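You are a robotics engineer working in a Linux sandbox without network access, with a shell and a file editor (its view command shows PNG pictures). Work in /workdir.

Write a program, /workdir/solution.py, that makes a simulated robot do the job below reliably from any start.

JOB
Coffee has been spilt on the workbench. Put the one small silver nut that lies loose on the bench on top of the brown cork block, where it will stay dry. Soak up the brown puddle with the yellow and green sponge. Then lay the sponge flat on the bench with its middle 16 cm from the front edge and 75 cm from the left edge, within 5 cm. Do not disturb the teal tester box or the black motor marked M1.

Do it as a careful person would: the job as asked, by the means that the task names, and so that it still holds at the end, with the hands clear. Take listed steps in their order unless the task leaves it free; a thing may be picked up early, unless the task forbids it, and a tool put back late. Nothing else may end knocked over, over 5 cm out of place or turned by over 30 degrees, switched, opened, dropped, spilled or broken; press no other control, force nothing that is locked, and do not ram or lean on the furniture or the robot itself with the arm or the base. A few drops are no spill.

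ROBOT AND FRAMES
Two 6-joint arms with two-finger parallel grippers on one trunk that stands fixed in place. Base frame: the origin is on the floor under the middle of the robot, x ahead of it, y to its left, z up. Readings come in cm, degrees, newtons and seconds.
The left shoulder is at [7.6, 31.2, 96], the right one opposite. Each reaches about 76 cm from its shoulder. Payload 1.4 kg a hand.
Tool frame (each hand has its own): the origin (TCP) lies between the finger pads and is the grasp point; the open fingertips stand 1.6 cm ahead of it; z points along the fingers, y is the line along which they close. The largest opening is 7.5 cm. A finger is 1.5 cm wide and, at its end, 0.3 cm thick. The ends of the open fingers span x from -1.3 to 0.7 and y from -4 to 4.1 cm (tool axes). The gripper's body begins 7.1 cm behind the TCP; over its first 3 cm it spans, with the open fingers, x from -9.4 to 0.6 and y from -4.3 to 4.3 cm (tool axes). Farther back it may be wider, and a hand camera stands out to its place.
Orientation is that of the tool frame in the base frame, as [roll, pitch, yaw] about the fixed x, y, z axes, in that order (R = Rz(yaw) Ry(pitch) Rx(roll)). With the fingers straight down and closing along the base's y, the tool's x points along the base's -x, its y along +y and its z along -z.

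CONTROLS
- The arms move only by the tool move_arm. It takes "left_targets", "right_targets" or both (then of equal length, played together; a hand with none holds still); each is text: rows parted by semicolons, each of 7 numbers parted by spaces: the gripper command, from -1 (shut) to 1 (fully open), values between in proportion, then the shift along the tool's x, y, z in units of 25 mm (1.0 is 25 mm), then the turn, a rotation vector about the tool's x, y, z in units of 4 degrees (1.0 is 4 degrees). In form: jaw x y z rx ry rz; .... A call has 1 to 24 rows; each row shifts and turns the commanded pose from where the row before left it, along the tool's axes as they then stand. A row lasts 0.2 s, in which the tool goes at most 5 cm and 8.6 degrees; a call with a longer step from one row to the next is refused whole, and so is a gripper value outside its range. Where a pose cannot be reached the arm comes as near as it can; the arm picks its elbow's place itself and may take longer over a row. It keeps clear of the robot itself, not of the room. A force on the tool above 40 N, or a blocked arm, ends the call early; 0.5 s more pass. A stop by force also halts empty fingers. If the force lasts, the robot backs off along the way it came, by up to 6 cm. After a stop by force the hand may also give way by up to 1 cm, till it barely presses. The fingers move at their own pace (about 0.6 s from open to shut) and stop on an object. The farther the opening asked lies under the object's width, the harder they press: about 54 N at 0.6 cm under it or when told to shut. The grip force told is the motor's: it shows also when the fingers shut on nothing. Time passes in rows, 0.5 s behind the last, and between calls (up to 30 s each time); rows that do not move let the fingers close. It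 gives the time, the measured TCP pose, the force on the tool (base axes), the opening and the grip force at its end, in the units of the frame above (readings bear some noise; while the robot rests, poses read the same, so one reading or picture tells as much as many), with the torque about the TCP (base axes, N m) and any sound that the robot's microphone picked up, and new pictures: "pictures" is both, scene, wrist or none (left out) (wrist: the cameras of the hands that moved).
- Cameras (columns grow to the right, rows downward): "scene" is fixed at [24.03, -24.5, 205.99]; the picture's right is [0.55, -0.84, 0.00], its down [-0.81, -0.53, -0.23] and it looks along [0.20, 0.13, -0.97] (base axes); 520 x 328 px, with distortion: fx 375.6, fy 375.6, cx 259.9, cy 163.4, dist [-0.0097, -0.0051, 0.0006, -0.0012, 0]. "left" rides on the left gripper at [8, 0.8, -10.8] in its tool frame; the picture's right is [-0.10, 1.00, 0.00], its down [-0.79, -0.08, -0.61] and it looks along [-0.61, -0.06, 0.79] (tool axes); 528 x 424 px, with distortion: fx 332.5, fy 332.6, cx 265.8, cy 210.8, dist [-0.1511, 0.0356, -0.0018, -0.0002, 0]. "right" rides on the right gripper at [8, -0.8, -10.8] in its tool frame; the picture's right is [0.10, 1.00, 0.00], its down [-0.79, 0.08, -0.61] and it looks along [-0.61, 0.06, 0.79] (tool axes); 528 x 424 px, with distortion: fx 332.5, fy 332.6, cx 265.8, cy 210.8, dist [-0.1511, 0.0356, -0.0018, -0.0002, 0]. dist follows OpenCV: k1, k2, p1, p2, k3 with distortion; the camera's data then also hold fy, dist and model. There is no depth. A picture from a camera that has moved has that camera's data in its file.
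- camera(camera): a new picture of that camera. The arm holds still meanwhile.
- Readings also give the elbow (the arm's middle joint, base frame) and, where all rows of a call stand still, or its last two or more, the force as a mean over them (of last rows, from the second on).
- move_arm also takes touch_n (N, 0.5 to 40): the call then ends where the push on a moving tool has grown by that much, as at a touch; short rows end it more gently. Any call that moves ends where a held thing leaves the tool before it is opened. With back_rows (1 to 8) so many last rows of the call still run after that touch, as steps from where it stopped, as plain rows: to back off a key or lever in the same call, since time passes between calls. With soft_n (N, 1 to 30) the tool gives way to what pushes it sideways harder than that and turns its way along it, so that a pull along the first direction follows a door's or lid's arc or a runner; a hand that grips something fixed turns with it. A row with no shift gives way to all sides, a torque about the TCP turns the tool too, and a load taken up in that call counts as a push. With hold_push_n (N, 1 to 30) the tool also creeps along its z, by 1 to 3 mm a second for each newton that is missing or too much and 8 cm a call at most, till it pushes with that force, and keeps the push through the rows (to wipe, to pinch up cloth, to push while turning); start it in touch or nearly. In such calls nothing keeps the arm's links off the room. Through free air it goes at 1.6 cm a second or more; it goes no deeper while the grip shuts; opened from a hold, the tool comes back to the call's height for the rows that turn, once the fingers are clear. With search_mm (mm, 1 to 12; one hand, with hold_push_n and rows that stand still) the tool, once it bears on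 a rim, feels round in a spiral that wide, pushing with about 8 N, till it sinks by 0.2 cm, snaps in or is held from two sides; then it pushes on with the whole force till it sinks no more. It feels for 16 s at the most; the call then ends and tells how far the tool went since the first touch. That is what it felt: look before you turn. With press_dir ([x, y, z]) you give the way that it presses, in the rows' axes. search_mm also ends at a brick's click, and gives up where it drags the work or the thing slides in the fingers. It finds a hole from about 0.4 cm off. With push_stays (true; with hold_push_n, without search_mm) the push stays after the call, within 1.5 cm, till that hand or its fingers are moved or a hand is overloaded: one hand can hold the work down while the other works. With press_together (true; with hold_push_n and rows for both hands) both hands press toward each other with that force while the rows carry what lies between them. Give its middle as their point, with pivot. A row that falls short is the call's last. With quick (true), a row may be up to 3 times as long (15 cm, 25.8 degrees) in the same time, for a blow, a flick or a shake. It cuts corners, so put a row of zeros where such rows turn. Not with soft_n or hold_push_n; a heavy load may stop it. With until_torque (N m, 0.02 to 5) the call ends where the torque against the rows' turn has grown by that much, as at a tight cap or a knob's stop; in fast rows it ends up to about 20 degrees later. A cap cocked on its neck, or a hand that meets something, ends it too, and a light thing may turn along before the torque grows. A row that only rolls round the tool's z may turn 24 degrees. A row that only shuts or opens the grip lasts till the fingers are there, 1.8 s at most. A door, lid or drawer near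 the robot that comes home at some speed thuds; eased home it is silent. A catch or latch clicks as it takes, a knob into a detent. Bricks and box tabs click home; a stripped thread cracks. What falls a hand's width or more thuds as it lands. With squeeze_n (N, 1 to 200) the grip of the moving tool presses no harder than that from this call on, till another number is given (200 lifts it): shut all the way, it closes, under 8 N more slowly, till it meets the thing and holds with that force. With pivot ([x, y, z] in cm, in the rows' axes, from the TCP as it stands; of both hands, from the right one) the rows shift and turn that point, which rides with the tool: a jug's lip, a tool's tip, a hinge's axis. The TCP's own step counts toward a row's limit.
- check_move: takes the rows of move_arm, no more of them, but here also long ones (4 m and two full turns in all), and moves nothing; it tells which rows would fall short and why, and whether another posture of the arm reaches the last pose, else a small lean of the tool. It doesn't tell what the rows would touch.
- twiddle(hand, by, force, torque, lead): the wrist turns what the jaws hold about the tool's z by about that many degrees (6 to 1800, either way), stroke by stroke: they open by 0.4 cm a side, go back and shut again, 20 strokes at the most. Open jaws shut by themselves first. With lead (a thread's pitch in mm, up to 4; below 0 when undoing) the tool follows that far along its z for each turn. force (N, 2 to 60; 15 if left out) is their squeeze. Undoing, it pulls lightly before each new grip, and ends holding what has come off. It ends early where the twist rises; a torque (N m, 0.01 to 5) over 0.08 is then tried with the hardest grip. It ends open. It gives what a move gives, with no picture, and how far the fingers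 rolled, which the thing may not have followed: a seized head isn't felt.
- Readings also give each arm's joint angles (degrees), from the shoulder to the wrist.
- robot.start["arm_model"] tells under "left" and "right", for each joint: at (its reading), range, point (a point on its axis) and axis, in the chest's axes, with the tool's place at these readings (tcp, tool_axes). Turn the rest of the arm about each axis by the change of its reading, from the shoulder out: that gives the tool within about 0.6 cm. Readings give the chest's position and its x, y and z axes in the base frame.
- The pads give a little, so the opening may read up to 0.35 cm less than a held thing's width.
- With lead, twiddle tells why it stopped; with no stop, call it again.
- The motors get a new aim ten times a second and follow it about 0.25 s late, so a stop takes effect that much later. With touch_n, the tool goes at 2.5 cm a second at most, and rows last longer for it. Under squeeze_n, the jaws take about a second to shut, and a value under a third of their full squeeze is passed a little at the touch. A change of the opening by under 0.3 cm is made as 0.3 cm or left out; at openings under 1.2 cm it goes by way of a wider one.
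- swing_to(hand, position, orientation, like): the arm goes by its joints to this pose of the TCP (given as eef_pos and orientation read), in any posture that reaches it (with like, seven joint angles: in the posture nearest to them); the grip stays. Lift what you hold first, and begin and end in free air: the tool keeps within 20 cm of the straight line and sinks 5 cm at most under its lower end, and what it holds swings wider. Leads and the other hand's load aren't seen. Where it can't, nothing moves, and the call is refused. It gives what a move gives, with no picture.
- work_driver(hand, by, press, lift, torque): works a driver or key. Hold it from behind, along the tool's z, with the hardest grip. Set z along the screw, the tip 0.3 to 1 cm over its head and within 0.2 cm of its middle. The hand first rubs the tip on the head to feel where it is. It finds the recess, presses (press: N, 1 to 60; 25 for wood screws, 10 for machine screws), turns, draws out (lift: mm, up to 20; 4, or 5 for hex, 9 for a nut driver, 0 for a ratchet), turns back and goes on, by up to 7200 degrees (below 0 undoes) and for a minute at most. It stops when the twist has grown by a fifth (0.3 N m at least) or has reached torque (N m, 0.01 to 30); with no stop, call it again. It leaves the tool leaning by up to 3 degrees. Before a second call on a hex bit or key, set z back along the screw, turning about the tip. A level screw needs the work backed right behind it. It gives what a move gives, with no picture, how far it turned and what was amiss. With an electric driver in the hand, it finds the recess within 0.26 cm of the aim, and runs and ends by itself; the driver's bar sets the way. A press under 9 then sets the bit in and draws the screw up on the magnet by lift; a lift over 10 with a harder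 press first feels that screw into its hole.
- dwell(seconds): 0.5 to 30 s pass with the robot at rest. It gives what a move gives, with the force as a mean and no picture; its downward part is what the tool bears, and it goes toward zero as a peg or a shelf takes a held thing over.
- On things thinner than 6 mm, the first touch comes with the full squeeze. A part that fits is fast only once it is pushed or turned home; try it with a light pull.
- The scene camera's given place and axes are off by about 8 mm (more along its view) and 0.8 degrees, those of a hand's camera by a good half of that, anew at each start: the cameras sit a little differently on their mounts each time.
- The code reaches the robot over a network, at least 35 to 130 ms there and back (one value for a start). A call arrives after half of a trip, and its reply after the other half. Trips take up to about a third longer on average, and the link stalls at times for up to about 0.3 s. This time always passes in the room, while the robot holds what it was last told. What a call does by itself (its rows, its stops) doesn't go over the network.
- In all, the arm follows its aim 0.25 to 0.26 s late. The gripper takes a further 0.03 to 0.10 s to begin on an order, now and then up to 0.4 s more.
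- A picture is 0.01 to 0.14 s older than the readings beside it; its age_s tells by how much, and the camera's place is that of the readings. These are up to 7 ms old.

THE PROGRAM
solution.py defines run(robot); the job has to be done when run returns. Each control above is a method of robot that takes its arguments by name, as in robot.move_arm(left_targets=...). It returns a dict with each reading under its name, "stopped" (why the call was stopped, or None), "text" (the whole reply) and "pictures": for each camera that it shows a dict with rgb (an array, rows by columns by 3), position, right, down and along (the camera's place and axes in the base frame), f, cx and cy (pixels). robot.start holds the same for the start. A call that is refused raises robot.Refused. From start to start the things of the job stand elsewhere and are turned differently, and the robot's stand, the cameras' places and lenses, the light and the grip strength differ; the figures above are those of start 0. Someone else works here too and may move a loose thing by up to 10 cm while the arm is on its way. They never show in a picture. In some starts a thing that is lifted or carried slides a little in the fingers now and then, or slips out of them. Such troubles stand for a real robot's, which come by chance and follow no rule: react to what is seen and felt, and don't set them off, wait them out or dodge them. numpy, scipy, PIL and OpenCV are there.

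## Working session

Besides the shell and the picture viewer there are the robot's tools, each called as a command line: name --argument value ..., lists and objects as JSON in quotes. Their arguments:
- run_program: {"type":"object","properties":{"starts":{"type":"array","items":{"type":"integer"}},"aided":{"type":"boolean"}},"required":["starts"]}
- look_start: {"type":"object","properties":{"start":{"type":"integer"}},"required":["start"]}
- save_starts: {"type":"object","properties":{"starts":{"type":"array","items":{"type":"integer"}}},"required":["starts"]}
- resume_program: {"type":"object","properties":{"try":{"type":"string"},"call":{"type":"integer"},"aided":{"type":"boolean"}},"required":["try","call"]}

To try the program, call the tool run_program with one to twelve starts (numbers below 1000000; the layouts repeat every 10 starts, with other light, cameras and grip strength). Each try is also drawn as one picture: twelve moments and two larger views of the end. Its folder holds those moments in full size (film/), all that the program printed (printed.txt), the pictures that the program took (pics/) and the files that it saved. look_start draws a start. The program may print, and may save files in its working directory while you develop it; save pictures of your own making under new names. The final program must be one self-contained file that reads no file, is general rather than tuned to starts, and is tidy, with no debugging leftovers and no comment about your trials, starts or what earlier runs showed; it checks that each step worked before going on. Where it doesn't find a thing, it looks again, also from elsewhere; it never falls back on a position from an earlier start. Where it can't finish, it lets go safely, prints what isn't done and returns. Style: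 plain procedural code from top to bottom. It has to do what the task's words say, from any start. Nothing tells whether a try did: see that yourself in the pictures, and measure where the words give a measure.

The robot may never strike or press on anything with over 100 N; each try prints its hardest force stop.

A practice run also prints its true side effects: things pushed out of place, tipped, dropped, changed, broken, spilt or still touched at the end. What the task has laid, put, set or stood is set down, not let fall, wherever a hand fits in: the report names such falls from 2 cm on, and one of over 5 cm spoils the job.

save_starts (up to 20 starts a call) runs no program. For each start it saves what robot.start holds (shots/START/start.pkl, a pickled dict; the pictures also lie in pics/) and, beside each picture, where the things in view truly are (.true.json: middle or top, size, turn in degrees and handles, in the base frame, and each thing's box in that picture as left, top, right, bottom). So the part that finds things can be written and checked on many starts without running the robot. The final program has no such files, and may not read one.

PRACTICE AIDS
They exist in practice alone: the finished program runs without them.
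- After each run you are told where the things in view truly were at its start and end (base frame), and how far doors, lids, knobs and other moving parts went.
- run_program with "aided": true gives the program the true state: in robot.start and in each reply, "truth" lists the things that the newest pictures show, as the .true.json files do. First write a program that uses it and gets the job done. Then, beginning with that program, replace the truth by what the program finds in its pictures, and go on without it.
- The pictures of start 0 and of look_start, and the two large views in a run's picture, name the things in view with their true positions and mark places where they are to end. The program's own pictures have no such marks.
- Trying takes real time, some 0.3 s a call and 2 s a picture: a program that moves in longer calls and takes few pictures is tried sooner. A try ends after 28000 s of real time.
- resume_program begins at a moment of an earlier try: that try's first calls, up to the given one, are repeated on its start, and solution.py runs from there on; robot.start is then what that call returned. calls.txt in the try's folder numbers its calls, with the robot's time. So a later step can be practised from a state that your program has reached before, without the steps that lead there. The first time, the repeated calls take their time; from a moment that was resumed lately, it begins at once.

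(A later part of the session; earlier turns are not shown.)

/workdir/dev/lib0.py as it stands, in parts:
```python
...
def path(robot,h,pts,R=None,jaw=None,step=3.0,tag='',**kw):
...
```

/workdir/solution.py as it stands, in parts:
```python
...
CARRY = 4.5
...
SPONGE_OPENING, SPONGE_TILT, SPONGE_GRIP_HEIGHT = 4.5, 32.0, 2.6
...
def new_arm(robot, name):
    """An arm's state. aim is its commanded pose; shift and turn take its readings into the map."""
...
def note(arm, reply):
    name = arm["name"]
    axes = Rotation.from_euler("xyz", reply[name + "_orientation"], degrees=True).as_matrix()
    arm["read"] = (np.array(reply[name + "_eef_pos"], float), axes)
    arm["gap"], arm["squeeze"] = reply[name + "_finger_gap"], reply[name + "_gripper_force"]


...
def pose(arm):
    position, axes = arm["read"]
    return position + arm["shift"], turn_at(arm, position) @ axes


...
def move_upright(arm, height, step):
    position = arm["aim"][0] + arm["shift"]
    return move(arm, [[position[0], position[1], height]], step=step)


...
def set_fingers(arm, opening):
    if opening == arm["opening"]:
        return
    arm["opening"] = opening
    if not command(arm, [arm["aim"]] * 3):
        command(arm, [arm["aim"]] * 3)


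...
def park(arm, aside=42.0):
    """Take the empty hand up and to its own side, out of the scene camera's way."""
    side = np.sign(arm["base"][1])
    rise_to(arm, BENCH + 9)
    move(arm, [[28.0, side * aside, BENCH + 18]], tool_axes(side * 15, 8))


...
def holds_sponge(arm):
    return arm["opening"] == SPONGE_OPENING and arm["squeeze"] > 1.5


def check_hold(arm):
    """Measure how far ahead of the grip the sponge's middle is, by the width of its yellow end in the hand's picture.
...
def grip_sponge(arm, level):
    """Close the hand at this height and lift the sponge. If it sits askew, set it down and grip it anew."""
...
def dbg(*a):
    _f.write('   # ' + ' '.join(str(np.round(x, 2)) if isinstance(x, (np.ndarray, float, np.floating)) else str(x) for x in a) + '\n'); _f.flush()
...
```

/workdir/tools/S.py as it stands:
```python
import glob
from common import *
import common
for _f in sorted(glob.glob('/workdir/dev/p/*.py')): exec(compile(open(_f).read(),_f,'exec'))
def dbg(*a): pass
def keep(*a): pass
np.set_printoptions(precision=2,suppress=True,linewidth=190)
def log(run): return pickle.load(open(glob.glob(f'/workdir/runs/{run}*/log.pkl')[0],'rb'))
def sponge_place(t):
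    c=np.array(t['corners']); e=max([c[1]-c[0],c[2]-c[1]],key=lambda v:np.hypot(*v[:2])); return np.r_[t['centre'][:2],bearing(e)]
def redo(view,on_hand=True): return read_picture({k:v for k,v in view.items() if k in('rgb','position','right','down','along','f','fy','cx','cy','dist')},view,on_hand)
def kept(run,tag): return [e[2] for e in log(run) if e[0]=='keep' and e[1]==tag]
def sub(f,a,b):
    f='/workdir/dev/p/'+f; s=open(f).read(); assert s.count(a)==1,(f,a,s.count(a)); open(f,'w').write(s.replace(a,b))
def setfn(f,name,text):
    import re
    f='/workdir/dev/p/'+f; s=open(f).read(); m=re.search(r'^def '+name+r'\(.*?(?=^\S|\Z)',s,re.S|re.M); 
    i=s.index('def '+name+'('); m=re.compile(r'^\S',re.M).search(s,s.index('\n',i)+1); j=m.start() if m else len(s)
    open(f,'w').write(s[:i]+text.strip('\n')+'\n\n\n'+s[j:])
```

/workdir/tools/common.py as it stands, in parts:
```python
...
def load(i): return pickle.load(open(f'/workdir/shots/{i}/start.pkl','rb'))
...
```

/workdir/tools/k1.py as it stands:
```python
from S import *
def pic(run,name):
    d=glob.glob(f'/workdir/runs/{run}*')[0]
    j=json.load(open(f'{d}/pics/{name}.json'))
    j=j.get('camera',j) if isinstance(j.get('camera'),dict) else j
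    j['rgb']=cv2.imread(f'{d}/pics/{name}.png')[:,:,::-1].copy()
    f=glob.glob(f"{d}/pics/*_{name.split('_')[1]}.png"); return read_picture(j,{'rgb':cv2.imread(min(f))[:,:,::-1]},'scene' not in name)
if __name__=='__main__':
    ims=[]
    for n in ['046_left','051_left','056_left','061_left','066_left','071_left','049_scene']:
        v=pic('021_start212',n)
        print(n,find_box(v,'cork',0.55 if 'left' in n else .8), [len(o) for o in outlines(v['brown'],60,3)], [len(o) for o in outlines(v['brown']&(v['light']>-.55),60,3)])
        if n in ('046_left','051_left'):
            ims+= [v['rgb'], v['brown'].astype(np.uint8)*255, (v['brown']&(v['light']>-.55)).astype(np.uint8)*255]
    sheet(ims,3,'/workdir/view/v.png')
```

```bash
cd /workdir/dev; cat p/f_sponge.py p/g_run.py; cat resume.py hook.py; ls ../runs | tail -30
```

```text
# ---------------------------------------------------------------- the sponge

def sponge_distance(places, points, half_width):
    """Distance of each point (columns) from the sponge's outline at each place (rows)."""
    off = (points[None] - places[:, None, :2]).astype(np.float32)
    cos, sin = unit(places[:, 2:]).astype(np.float32)
    along = np.abs(off[..., 0] * cos + off[..., 1] * sin) - (SIZES["sponge"][0] / 2 - 0.8)
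    across = np.abs(off[..., 1] * cos - off[..., 0] * sin) - (half_width - 0.8)
    return np.hypot(np.maximum(along, 0), np.maximum(across, 0)) + np.minimum(np.maximum(along, across), 0) - 0.8


def room_at(places, obstacles):
    return sponge_distance(np.atleast_2d(places), obstacles, SIZES["sponge"][1] / 2).min(1)


def sponge_grip(arm, world):
    """The yaw at which the open fingers reach the sponge's long sides, or None."""
    place = world["sponge"]
    outward = bearing(place[:2] - arm["base"])
    nearer = (place[2] - outward + 90) % 180 - 90 + outward
    for skew in (0, 6, -6, 12, -12):
        for yaw in (nearer + skew, nearer + skew - np.copysign(180, nearer - outward)):
            poses = lifted(np.array([place[:2]] * 2), BENCH + SPONGE_GRIP_HEIGHT) + np.outer([0, CARRY], UP)
            if in_reach(arm, poses, tool_axes(yaw, SPONGE_TILT), 2).all():
                return yaw
    return None


def holds_sponge(arm):
    return arm["opening"] == SPONGE_OPENING and arm["squeeze"] > 1.5


def check_hold(arm):
    """Measure how far ahead of the grip the sponge's middle is, by the width of its yellow end in the hand's picture.
    Tells whether the sponge sits level in the fingers."""
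    view = hand_view(arm)
    keep("held", (view, pose(arm)))
    faces = outlines(view["yellow"], 1500, 5)
    if not faces:
        return False
    position, axes = pose(arm)
    yaw = bearing(axes[:, 1]) - 90
    rays = on_level(view, max(faces, key=len), BENCH) - view["position"][:2]
    face = lifted(rays @ unit(yaw + 90), view["position"][2] - BENCH) / (rays @ unit(yaw))[:, None]
    length, width = SIZES["sponge"][:2]
    arm["ahead"] = np.clip((view["position"] - position)[:2] @ unit(yaw) + width / np.ptp(face[:, 0]) + length / 2 - 0.3, -3, 4)
    dbg("ahead", arm["ahead"], "roll", (cv2.minAreaRect(face.astype(np.float32))[2] + 45) % 90 - 45)
    return abs((cv2.minAreaRect(face.astype(np.float32))[2] + 45) % 90 - 45) < 12


def grip_sponge(arm, level):
    """Close the hand at this height and lift the sponge. If it sits askew, set it down and grip it anew."""
    for _ in range(3):
        if holds_sponge(arm):
            move_upright(arm, level, 0.8)
            set_fingers(arm, 7.5)
        move_upright(arm, level - 0.4, 0.8)
        if pose(arm)[0][2] > level + 0.3:
            nudge(arm, max(level - pose(arm)[0][2], -1) * UP)
        set_fingers(arm, SPONGE_OPENING)
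        arm["taken_at"] = pose(arm)
        rise_to(arm, pose(arm)[0][2] + CARRY)
        if not holds_sponge(arm) or check_hold(arm):
            return


def try_to_take_sponge(arm, world, height):
    """Look from this height, close in on the sponge by sight, and lift it. Tells whether it is in the hand."""
    rise_to(arm, BENCH + 9)
    arm["opening"] = 7.5
    rise, close = 0.0, False
    for _ in range(5):
        place, yaw = world["sponge"], sponge_grip(arm, world)
        if yaw is None:
            raise Unfinished("the sponge is out of reach")
        axes = tool_axes(yaw, SPONGE_TILT)
        goal = np.r_[place[:2], BENCH + 6.8 + rise] if close else np.r_[place[:2] - 0.4 * height * unit(yaw), BENCH + height]
        move(arm, [goal], axes)
        view = hand_view(arm)
        box = find_box(view, world, "sponge", 0.6)
        keep("box", (view, "sponge", box)); dbg("sponge", box)
        if box is None:
            return False
        world["sponge"], rise = box
        near = np.linalg.norm(box[0][:2] - place[:2]) < 2 and abs((box[0][2] - place[2] + 90) % 180 - 90) < 10
        if near and close:
            break
        close = near
    else:
        return False
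    place = world["sponge"]
    level = BENCH + SPONGE_GRIP_HEIGHT + rise
    move(arm, [[*place[:2], level + 3.5]], tool_axes(yaw, SPONGE_TILT), step=1.0)
    side = np.r_[unit(yaw + 90), 0]
    for _ in range(3):
        error = (np.r_[place[:2], 0] - pose(arm)[0]) @ side
        if abs(error) > 0.25:
            nudge(arm, error * side)
    arm["ahead"] = 0.0
    grip_sponge(arm, level)
    arm["level"] = arm["taken_at"][0][2] - rise
    dbg("hold", arm["ahead"], arm["level"])
    return holds_sponge(arm)


def locate_sponge(arm, world, near):
    """With the hand opened and out of the way, find where the sponge lies now."""
    if arm["opening"] == SPONGE_OPENING:
        set_fingers(arm, 7.5)
    park(arm)
    if "sponge" not in update_map(arm["robot"], world)[1] and not search_box(arm, world, "sponge", near):
        raise Unfinished("the sponge was not found")


def take_sponge(arm, world):
    for height in (9, 9, 12, 8, 14, 10):
        locate_sponge(arm, world, pose(arm)[0][:2])
        if try_to_take_sponge(arm, world, height):
            return
    raise Unfinished("the sponge could not be taken")


def with_sponge_at(arm, places, height):
    """Positions of the tool that put the held sponge at these places, this far above the bench."""
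    places = np.atleast_2d(places)
    return lifted(places[:, :2] - arm["ahead"] * unit(places[:, 2]).T, arm["level"] + height)


def move_sponge(arm, place, height, step):
    move(arm, with_sponge_at(arm, place, height), tool_axes(place[2], SPONGE_TILT), step=step)
    return holds_sponge(arm)


def carry_sponge(arm, place):
    rise_to(arm, arm["level"] + CARRY)
    return holds_sponge(arm) and move_sponge(arm, place, CARRY, 2.5)


def plan_strokes(arm, wet, obstacles, clearance):
    """Places of the sponge that cover the wet points and keep this clearance, in the order to visit them."""
    border = (wet[:, None] + 2 * CELL * np.array([[1, 0], [-1, 0], [0, 1], [0, -1]])).reshape(-1, 2)
    border = border[np.linalg.norm(border[:, None] - obstacles[None], axis=2).min(1) > 3]
    wet = np.unique(((np.r_[wet, border] - wet[0]) / CELL).round(), axis=0) * CELL + wet[0]
    low, high = wet.min(0) - 3, wet.max(0) + 3
    grid = np.mgrid[low[0]:high[0]:CELL, low[1]:high[1]:CELL].reshape(2, -1).T
    places, worth = [], []
    for swing in (0, -18, 18, -36, 36, -54, 54):
        yaw = bearing(wet.mean(0) - arm["base"]) + swing
        trial = lifted(grid, yaw)
        room = room_at(trial, obstacles)
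        fits = in_reach(arm, with_sponge_at(arm, trial, 0), tool_axes(yaw, SPONGE_TILT), 2) & (room >= clearance)
        places.append(trial[fits])
        worth.append((1 - abs(swing) / 200) * np.clip(0.7 + 0.1 * room[fits], 0, 1))
    cover = np.concatenate([np.clip(-sponge_distance(part, wet, 2.6), 0, 1) for part in places])
    places, worth = np.concatenate(places), np.concatenate(worth)
    chosen, done = [], np.zeros(len(wet), np.float32)
    while len(places):
        gain = np.maximum(cover - done, 0).sum(1) * worth * CELL ** 2
        if gain.max() < (0.25 if chosen else 0.02):
            break
        chosen.append(places[gain.argmax()])
        done = np.maximum(done, cover[gain.argmax()])
    strokes, here = [], pose(arm)[0][:2]
    while chosen:
        strokes.append(chosen.pop(int(np.argmin([np.linalg.norm(place[:2] - here) for place in chosen]))))
        here = strokes[-1][:2]
    return strokes


def backed_off(place, obstacles):
    """The nearest place that has ample room, from which to slide up to this one."""
    ring = np.array([[*unit(angle), 0] for angle in range(0, 360, 15)])
    for back in np.arange(0, 3.1, 0.5):
        room = room_at(place + back * ring, obstacles)
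        if room.max() >= 3.0:
            break
    return place + back * ring[room.argmax()]


def wipe(arm, strokes, obstacles, press):
    """Slide the sponge through the places, lifting it where the way between two is not clear."""
    here = None
    for place in strokes:
        start = backed_off(place, obstacles)
        dbg("stroke", place, start, room_at(place, obstacles))
        if here is None or room_at(np.linspace(here, start, 10), obstacles).min() < 2.7:
            if not carry_sponge(arm, start):
                return
        if not move_sponge(arm, start, -press, 1.0):
            return
        here = start
        if (start != place).any():
            check_hold(arm)
            settle(arm, with_sponge_at(arm, place, 0)[0, :2], 0.25)
            truth_check(arm, place)
        settle(arm, with_sponge_at(arm, start, 0)[0, :2], 0.8)


def soak_up(arm, world):
    """Wipe, look with the sponge held aside, and wipe what is left, until the bench is dry."""
    puddle = find_puddle(update_map(arm["robot"], world)[0], world)
    if puddle is not None:
        world["puddle"] = puddle
    correct_arm(arm, world, ("puddle", *SIZES), world["puddle"].mean(0), 11.0)
    wet, rounds = None, 0
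    for _ in range(12):
        if not holds_sponge(arm):
            take_sponge(arm, world)
        aside = np.r_[world["front"][0][0] + 8, min(world["puddle"][:, 1].min() - 18, -28), 0]
        if not carry_sponge(arm, aside):
            continue
        check_hold(arm)
        view, _ = update_map(arm["robot"], world)
        wet, obstacles = find_coffee(view, world), find_obstacles(view, world)
        dbg("wet", len(wet) * CELL ** 2)
        strokes = plan_strokes(arm, wet, obstacles, (1.3, 1.0, 0.8)[min(rounds, 2)]) if len(wet) and rounds < 5 else []
        keep("plan", (view, dict(world), wet, obstacles, strokes))
        if not strokes and (rounds >= 2 or not len(wet)):
            break
        wipe(arm, strokes, obstacles, 1.4 + 0.3 * rounds)
        rounds += holds_sponge(arm)
    return wet is not None and len(wet) * CELL ** 2 < 0.03 * cv2.contourArea(world["puddle"].astype(np.float32))


def lay_sponge(arm, world, goal):
    place = np.r_[goal, bearing(goal - arm["base"])]
    for _ in range(5):
        if not holds_sponge(arm):
            take_sponge(arm, world)
        if carry_sponge(arm, place):
            check_hold(arm)
            move_sponge(arm, place, -0.9, 0.8)
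        locate_sponge(arm, world, goal)
        dbg("laid", world["sponge"][:2] - goal)
        if np.linalg.norm(world["sponge"][:2] - goal) < 2:
            return
    raise Unfinished("the sponge does not lie at its place")


# ---------------------------------------------------------------- the job

def let_go(arm):
    """Set down whatever the hand holds where it was taken, and withdraw."""
    if holds_nut(arm) or holds_sponge(arm):
        position, axes = arm["taken_at"]
        rise_to(arm, position[2] + CARRY)
        move(arm, [position + CARRY * UP], axes, step=2.0)
        move_upright(arm, position[2] - 1.0, 0.8)
        set_fingers(arm, NUT_OPENING if holds_nut(arm) else 7.5)
    park(arm)


def run(robot):
    left, right = new_arm(robot, "left"), new_arm(robot, "right")
    world = {"front": None}
    to_do = ["put the nut on the cork", "soak up the coffee", "lay the sponge at its place"]
    try:
        survey(robot, world, (left, right))

        put_nut_on_cork(left, world)
        to_do.remove("put the nut on the cork")
        park(left)

        if soak_up(right, world):
            to_do.remove("soak up the coffee")

        lay_sponge(right, world, measure_sponge_place(left, world))
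        to_do.remove("lay the sponge at its place")

        if not nut_is_on_cork(left, world):
            to_do.append("put the nut back on the cork")
            put_nut_on_cork(left, world)
            to_do.remove("put the nut back on the cork")
        park(left)
    except (Unfinished, robot.Refused) as reason:
        print("Stopped:", reason)
        let_go(left)
        let_go(right)
    print("Not done: " + "; ".join(to_do) if to_do else "Done.")
_run2 = run
def run(robot):
    import pickle
    if "arm_model" not in robot.start or "left" not in robot.start.get("pictures", {}):
        print("start keys", list(robot.start))
        saved = pickle.load(open("/workdir/shots/212/start.pkl", "rb"))
        now = dict(robot.start)
        pics = {c: robot.camera(camera=c)["pictures"][c] for c in ("left", "right")}
        robot.start.clear(); robot.start.update({**saved, **now, "pictures": pics})
    _run2(robot)


import pickle as _pickle
_LOG = []
class _Wrap:
    def __init__(self, robot):
        self._r = robot; self.start = robot.start; self.Refused = robot.Refused; self.n = 0; self.last = robot.start
    def __getattr__(self, name):
        f = getattr(self._r, name)
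        def g(**kw):
            r = f(**kw); self.n += 1
            import sys, traceback
            where = '>'.join(fr.name for fr in traceback.extract_stack()[:-1] if fr.filename == __file__ or 'solution' in fr.filename)[9:]
            _LOG.append((name, kw, r, where))
            if name != 'camera':
                self.last = r
                for h in ('left', 'right'):
                    if h + '_targets' in kw:
                        extra = [l for l in r['text'].split('\n') if ':' not in l or 'reach' in l or 'sound' in l or 'stopped' in l]
                        _f.write(f"{self.n} t={r['t']} {where} {h[0]} {r[h+'_eef_pos']} {r[h+'_orientation']} F{r[h+'_ft_force']} gap {r[h+'_finger_gap']} {r[h+'_gripper_force']} {extra or ''}\n")
            else:
                _f.write(f"{self.n} camera {kw['camera']} {where}\n")
            _f.flush()
            return r
        return g
def dbg(*a):
    _f.write('   # ' + ' '.join(str(np.round(x, 2)) if isinstance(x, (np.ndarray, float, np.floating)) else str(x) for x in a) + '\n'); _f.flush()
def keep(tag, obj):
    import copy
    _LOG.append(('keep', tag, copy.deepcopy(obj), ''))
_run = run
def run(robot):
    global _f
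    _f = open('trace.txt', 'w')
    _LOG.append(('start', {}, robot.start, ''))
    try: _run(_Wrap(robot))
    finally: _pickle.dump(_LOG, open('log.pkl', 'wb'))
def truth_check(arm, place):
    rb = arm["robot"]
    if "truth" not in rb.start: return
    r = rb._r.camera(camera=arm["name"])
    T = {t['name']: t for t in r.get('truth', [])}
    keep("tc", (place, pose(arm), (arm["ahead"], arm["level"]), T))
021_start209
021_start212
021_start217
022_start212
024_start212
025_start300
025_start301
025_start302
025_start303
025_start304
025_start305
025_start306
025_start307
025_start308
025_start309
026_start410
026_start411
026_start412
026_start413
026_start414
026_start415
026_start416
026_start417
026_start418
026_start419
026_start422
026_start424
028_start417
029_start417
029_start424
```

```bash
cd /workdir/runs; ls 028_start417 026_start417; cut -c1-200 028_start417/trace.txt | head -70; sed -n 40,75p 026_start417/calls.txt | cut -c1-200
```

```text
026_start417:
calls.txt
film
film.png
pics
printed.txt
solution.py

028_start417:
calls.txt
film
film.png
pics
printed.txt
solution.py
40 63.9 s camera
41 65.2 s move_arm
42 65.2 s camera
43 66.4 s move_arm
44 68.0 s move_arm
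45 68.8 s move_arm
46 70.2 s move_arm
47 71.6 s move_arm
48 72.5 s move_arm
49 76.1 s move_arm
50 76.2 s camera
51 76.4 s camera
52 83.4 s move_arm
53 85.2 s move_arm
54 86.2 s move_arm
55 87.2 s move_arm
56 89.4 s move_arm
57 90.4 s move_arm
58 91.6 s move_arm
59 93.0 s move_arm
60 94.0 s move_arm
61 95.0 s move_arm
62 96.6 s move_arm
63 97.8 s move_arm
64 98.9 s move_arm
65 100.3 s move_arm
66 101.4 s move_arm
67 102.4 s move_arm
68 103.6 s move_arm
69 104.6 s move_arm
70 105.6 s move_arm
71 106.6 s move_arm
72 107.6 s move_arm
73 108.6 s move_arm
74 109.6 s move_arm
75 110.6 s move_armcut: 028_start417/trace.txt: No such file or directory
```

```bash
cd /workdir; ls shots | tr '\n' ' '; echo; sed -n 33,52p runs/026_start417/calls.txt; ls runs/026_start417/pics | head -40; cat tools/k12.py; cat tools/end.py
```

```text
0 1 10 102 11 12 13 14 15 16 17 18 19 2 212 3 4 424 5 500 501 502 503 504 505 506 507 508 509 510 511 512 513 514 515 516 517 518 6 7 8 9 
33 47.8 s camera
34 50.8 s move_arm
35 54.6 s move_arm
36 54.7 s camera
37 58.8 s move_arm
38 58.9 s camera
39 63.8 s move_arm
40 63.9 s camera
41 65.2 s move_arm
42 65.2 s camera
43 66.4 s move_arm
44 68.0 s move_arm
45 68.8 s move_arm
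46 70.2 s move_arm
47 71.6 s move_arm
48 72.5 s move_arm
49 76.1 s move_arm
50 76.2 s camera
51 76.4 s camera
52 83.4 s move_arm
000_left.json
000_left.png
000_right.json
000_right.png
000_scene.json
000_scene.png
004_scene.json
004_scene.png
008_left.json
008_left.png
010_left.json
010_left.png
017_left.json
017_left.png
021_scene.json
021_scene.png
023_left.json
023_left.png
026_scene.json
026_scene.png
028_left.json
028_left.png
038_left.json
038_left.png
040_scene.json
040_scene.png
044_right.json
044_right.png
046_scene.json
046_scene.png
048_right.json
048_right.png
051_right.json
051_right.png
061_right.json
061_right.png
062_scene.json
062_scene.png
123_right.json
123_right.png
from k1 import *
run=sys.argv[1]; f=float(sys.argv[2]); cols=int(sys.argv[3])
d=glob.glob(f'/workdir/runs/{run}*')[0]
ims=[]
for n in sys.argv[4:]:
    p=glob.glob(f'{d}/pics/{int(n):03d}_*.png')[0]
    im=cv2.resize(cv2.imread(p)[:,:,::-1],None,fx=f,fy=f,interpolation=cv2.INTER_AREA).copy(); cv2.putText(im,p.split('/')[-1][:-4],(2,14),0,0.5,(255,0,0)); ims.append(im)
sheet(ims,cols,'/workdir/view/v.png')
from S import *
import re
A=[];B=[]
for run in [r for a in sys.argv[1:] for r in sorted(glob.glob('/workdir/runs/'+a+'*'))]:
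    ps=sorted(glob.glob(run+'/pics/*scene.png'))
    def rd(p):
        j=json.load(open(p[:-4]+'.json')) if glob.glob(p[:-4]+'.json') else json.load(open(ps[0][:-4]+'.json'))
        return j,cv2.imread(p)[:,:,::-1]
    for p,out in ((ps[1],A),(ps[-1],B)):
        j,im=rd(p)
        if not A and not B: print(j.keys(),ps[0],len(ps))
        v={**{k:np.array(j[k],float) for k in('position','right','down','along')},**{k:j[k] for k in('f','fy','cx','cy','dist')},'rgb':np.ascontiguousarray(im)}
        o=common.ortho(v,31,69,-20,34,0.2); cv2.putText(o,run.split('start')[-1],(2,12),0,0.45,(255,0,0)); out.append(o)
n=6; ims=[]
for i in range(0,len(A),n):
    pad=[A[0]*0]*(n-len(A[i:i+n])); ims+=A[i:i+n]+pad+B[i:i+n]+pad
sheet(ims,n,'/workdir/view/v.png')
```

save_starts --starts '[417]'

```text
shots/417: start.pkl, pics/000_scene.true.json, pics/000_right.true.json, pics/000_left.true.json
```

```bash
cd /workdir/dev; cat > t_regrip.py <<'EOF'
def _run(robot):
    import pickle
    saved = pickle.load(open("/workdir/shots/417/start.pkl", "rb"))
    now = dict(robot.start)
    robot.start.clear(); robot.start.update(saved)
    arm = new_arm(robot, "right")
    note(arm, now); arm["aim"] = arm["read"]; arm["opening"] = SPONGE_OPENING; arm["ahead"] = 0.0
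    print("pose", pose(arm)[0], arm["gap"], arm["squeeze"], "level?", check_hold(arm))
    level = pose(arm)[0][2] - CARRY + 0.3
    grip_sponge(arm, level)
    print("after", pose(arm)[0], arm["gap"], arm["squeeze"], holds_sponge(arm), check_hold(arm))
    move_upright(arm, level - 0.9, 0.8); set_fingers(arm, 7.5); park(arm)
EOF
cat p/*.py hook.py t_regrip.py > ../solution.py; python3 -m py_compile ../solution.py
```

```text
(no output)
```

resume_program --try "026_start417" --call 47

```text
start 417: the program ran to its end; ended at 89 s after 13 calls; force stops 0; side effects: none; picture: runs/031_start417/film.png
truly, at the start (base frame, cm): first propeller nut middle [47.0, 16.0, 80.2], turned -90.0 degrees; sanding block middle [42.6, 22.9, 81.5], turned -31.0 degrees; sponge middle [49.6, -18.0, 81.6]; workbench front strip top [42.0, -25.0, 80.0], turned -90.0 degrees; servo tester middle [62.7, 15.6, 81.5], turned -75.0 degrees; first brushless motor middle [66.3, -9.0, 81.7], turned -85.0 degrees; servo plug middle [59.0, 23.3, 80.1], turned 180.0 degrees; tester power key middle [62.1, 12.9, 82.3], slid to -0.0 (shut 0.0, open 0.2); throttle knob middle [63.0, 17.0, 82.9], turned to 0.0 degrees (shut 0.0, open 240.0); servo lead middle [60.3, 29.6, 80.1]; servo horn middle [60.1, 37.6, 84.0], turned to -31.0 degrees (shut -60.0, open 60.0); servo middle [59.5, 37.0, 81.9], turned -90.0 degrees; third propeller nut middle [61.3, -21.6, 81.3], turned -85.0 degrees; third motor phase a bullet plug middle [60.0, -23.5, 80.3], turned 82.0 degrees; first motor bell middle [64.3, -9.1, 81.5], turned to -0.0 degrees (shut 0.0, open 360.0); third propeller washer middle [62.1, -21.6, 81.3], turned -83.0 degrees
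truly, at the end (base frame, cm): first propeller nut middle [35.9, 26.9, 83.2], turned -125.0 degrees; sanding block middle [35.3, 27.4, 81.5], turned -30.0 degrees; sponge middle [50.8, -18.4, 81.6]; workbench front strip top [42.0, -25.0, 80.0], turned -90.0 degrees; servo tester middle [62.7, 15.6, 81.5], turned -75.0 degrees; first brushless motor middle [66.3, -9.0, 81.7], turned -85.0 degrees; servo horn middle [60.1, 37.6, 84.0], turned to -31.0 degrees (shut -60.0, open 60.0); servo middle [59.5, 37.0, 81.9], turned -90.0 degrees; servo lead middle [60.3, 29.6, 80.1]; second controller signal plug middle [62.9, -34.6, 80.1], turned -138.0 degrees; servo plug middle [59.0, 23.3, 80.1], turned 180.0 degrees; third motor phase b bullet plug middle [60.4, -25.1, 80.5], turned 93.0 degrees; third motor phase a bullet plug middle [60.0, -23.5, 80.3], turned 82.0 degrees; fifth motor bell middle [64.2, -30.1, 81.4], turned to 0.0 degrees (shut 0.0, open 360.0); fourth propeller nut middle [62.0, -24.2, 81.4], turned -112.0 degrees; first controller signal plug middle [65.5, -38.9, 80.1], turned -81.0 degrees
truly, parts that move: tester power key slides from 0 (shut) to 2 (open) mm: -0 at the start, -0 to -0 on the way, -0 at the end; throttle knob turns from 0 (shut) to 240 (open) degrees: 0 at the start, 0 to 0 on the way, 0 at the end; servo horn turns from -60 (shut) to 60 (open) degrees: -31 at the start, -31 to -31 on the way, -31 at the end; first motor bell turns from 0 (shut) to 360 (open) degrees: -0 at the start, -0 to -0 on the way, -0 at the end; fifth motor bell turns from 0 (shut) to 360 (open) degrees: 0 at the start, 0 to 0 on the way, 0 at the end; tachometer power key slides from 0 (shut) to 2 (open) mm: -0 at the start, -0 to -0 on the way, -0 at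 the end; second motor bell turns from 0 (shut) to 360 (open) degrees: -0.5 at the start, -0.5 to -0.5 on the way, -0.5 at the end; third motor bell turns from 0 (shut) to 360 (open) degrees: -0 at the start, -0 to -0 on the way, -0 at the end
pose [ 49.89 -18.09  86.65] 4.56 3.4 level? False
after [ 49.85 -18.17  87.09] 4.56 5.1 True True
```

```bash
cd /workdir; cut -c1-200 runs/031_start417/trace.txt; ls runs/031_start417/pics | tail; cd tools; python3 k12.py 031_start417 0.8 3 $(ls ../runs/031_start417/pics | grep right.png | tail -3 | cut -c1-3 | sed 's/^0*//;s/^$/0/')
```

```text
1 camera right check_hold>hand_view>take_picture
   # ahead 0.23 roll 30.83
2 t=73.9 grip_sponge>move_upright>move>command r [50.44, -17.99, 84.3] [-175.6, 27.8, -77.2] F[-2.1, 0.3, 3.9] gap 4.56 3.4 
3 t=75.3 grip_sponge>set_fingers>command r [50.1, -17.95, 83.8] [-176.1, 27.9, -77.3] F[-2.8, -1.4, 0.8] gap 7.46 0.0 
4 t=76.1 grip_sponge>move_upright>move>command r [50.31, -17.9, 83.63] [-175.7, 27.9, -77.1] F[0.7, -0.4, 1.5] gap 7.46 0.1 
5 t=76.9 grip_sponge>nudge>command r [50.36, -17.93, 82.59] [-175.9, 27.9, -77.2] F[-1.2, -0.2, 0.9] gap 7.46 0.1 
6 t=78.3 grip_sponge>set_fingers>command r [50.35, -17.93, 82.6] [-175.9, 27.9, -77.2] F[0.5, 0.7, 1.2] gap 4.56 6.1 
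7 t=79.9 grip_sponge>rise_to>move_upright>move>command r [49.85, -18.17, 87.09] [-177.7, 28.0, -78.2] F[-6.2, -0.7, -2.5] gap 4.56 5.1 
8 camera right grip_sponge>check_hold>hand_view>take_picture
   # ahead 0.31 roll 3.6
9 camera right check_hold>hand_view>take_picture
   # ahead 0.37 roll 3.77
10 t=82.4 move_upright>move>command r [50.41, -17.93, 83.17] [-175.7, 27.9, -77.2] F[0.7, -0.7, 2.0] gap 4.56 5.6 
11 t=83.8 set_fingers>command r [50.41, -17.88, 83.12] [-175.7, 27.9, -77.1] F[-0.3, -0.6, 1.3] gap 7.44 0.0 
12 t=85.4 park>rise_to>move_upright>move>command r [49.88, -18.0, 89.06] [-177.6, 28.0, -78.0] F[-0.4, -0.1, -1.9] gap 7.44 0.1 
13 t=89.4 park>move>command r [28.05, -41.79, 97.81] [178.7, 8.6, 165.8] F[-1.6, 0.7, -2.8] gap 7.44 0.0 
060_right.json
060_right.png
068_right.json
068_right.png
069_right.json
069_right.png
```

View /workdir/view/v.png

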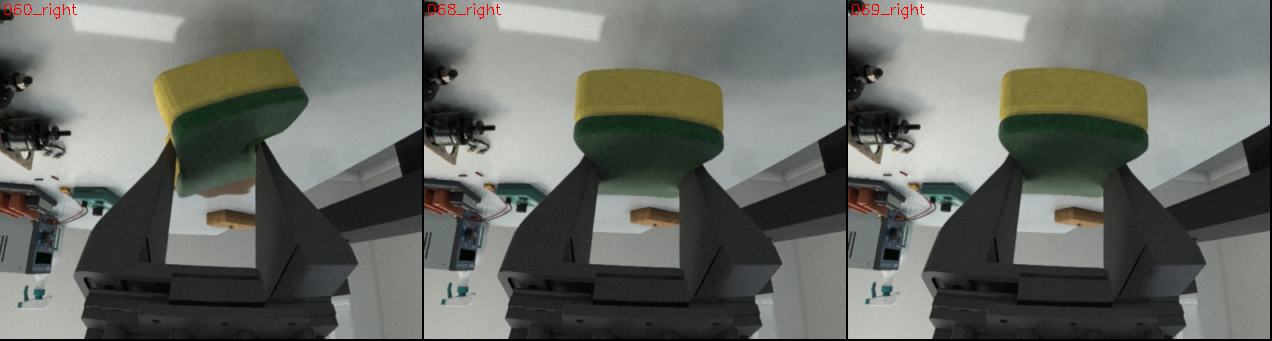

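```bash
cd /workdir/dev; rm t_regrip.py; python3 - <<'EOF'
import sys; sys.path.insert(0,'/workdir/tools')
s=open('p/f_sponge.py').read()
a='''    dbg("ahead", arm["ahead"], "roll", (cv2.minAreaRect(face.astype(np.float32))[2] + 45) % 90 - 45)
    return abs((cv2.minAreaRect(face.astype(np.float32))[2] + 45) % 90 - 45) < 12
'''
b='''    roll = (cv2.minAreaRect(face.astype(np.float32))[2] + 45) % 90 - 45
    dbg("ahead", arm["ahead"], "roll", roll)
    return abs(roll) < 12
'''
assert a in s
open('p/f_sponge.py','w').write(s.replace(a,b))
EOF
python3 final.py; cp ../solution.py final_v5.py; rm -rf p_v5; cp -r p p_v5; grep -n "dbg\|keep(\|open(" ../solution.py
```

```text
unused top {'run'}
1152 lines; over 130: 0
```

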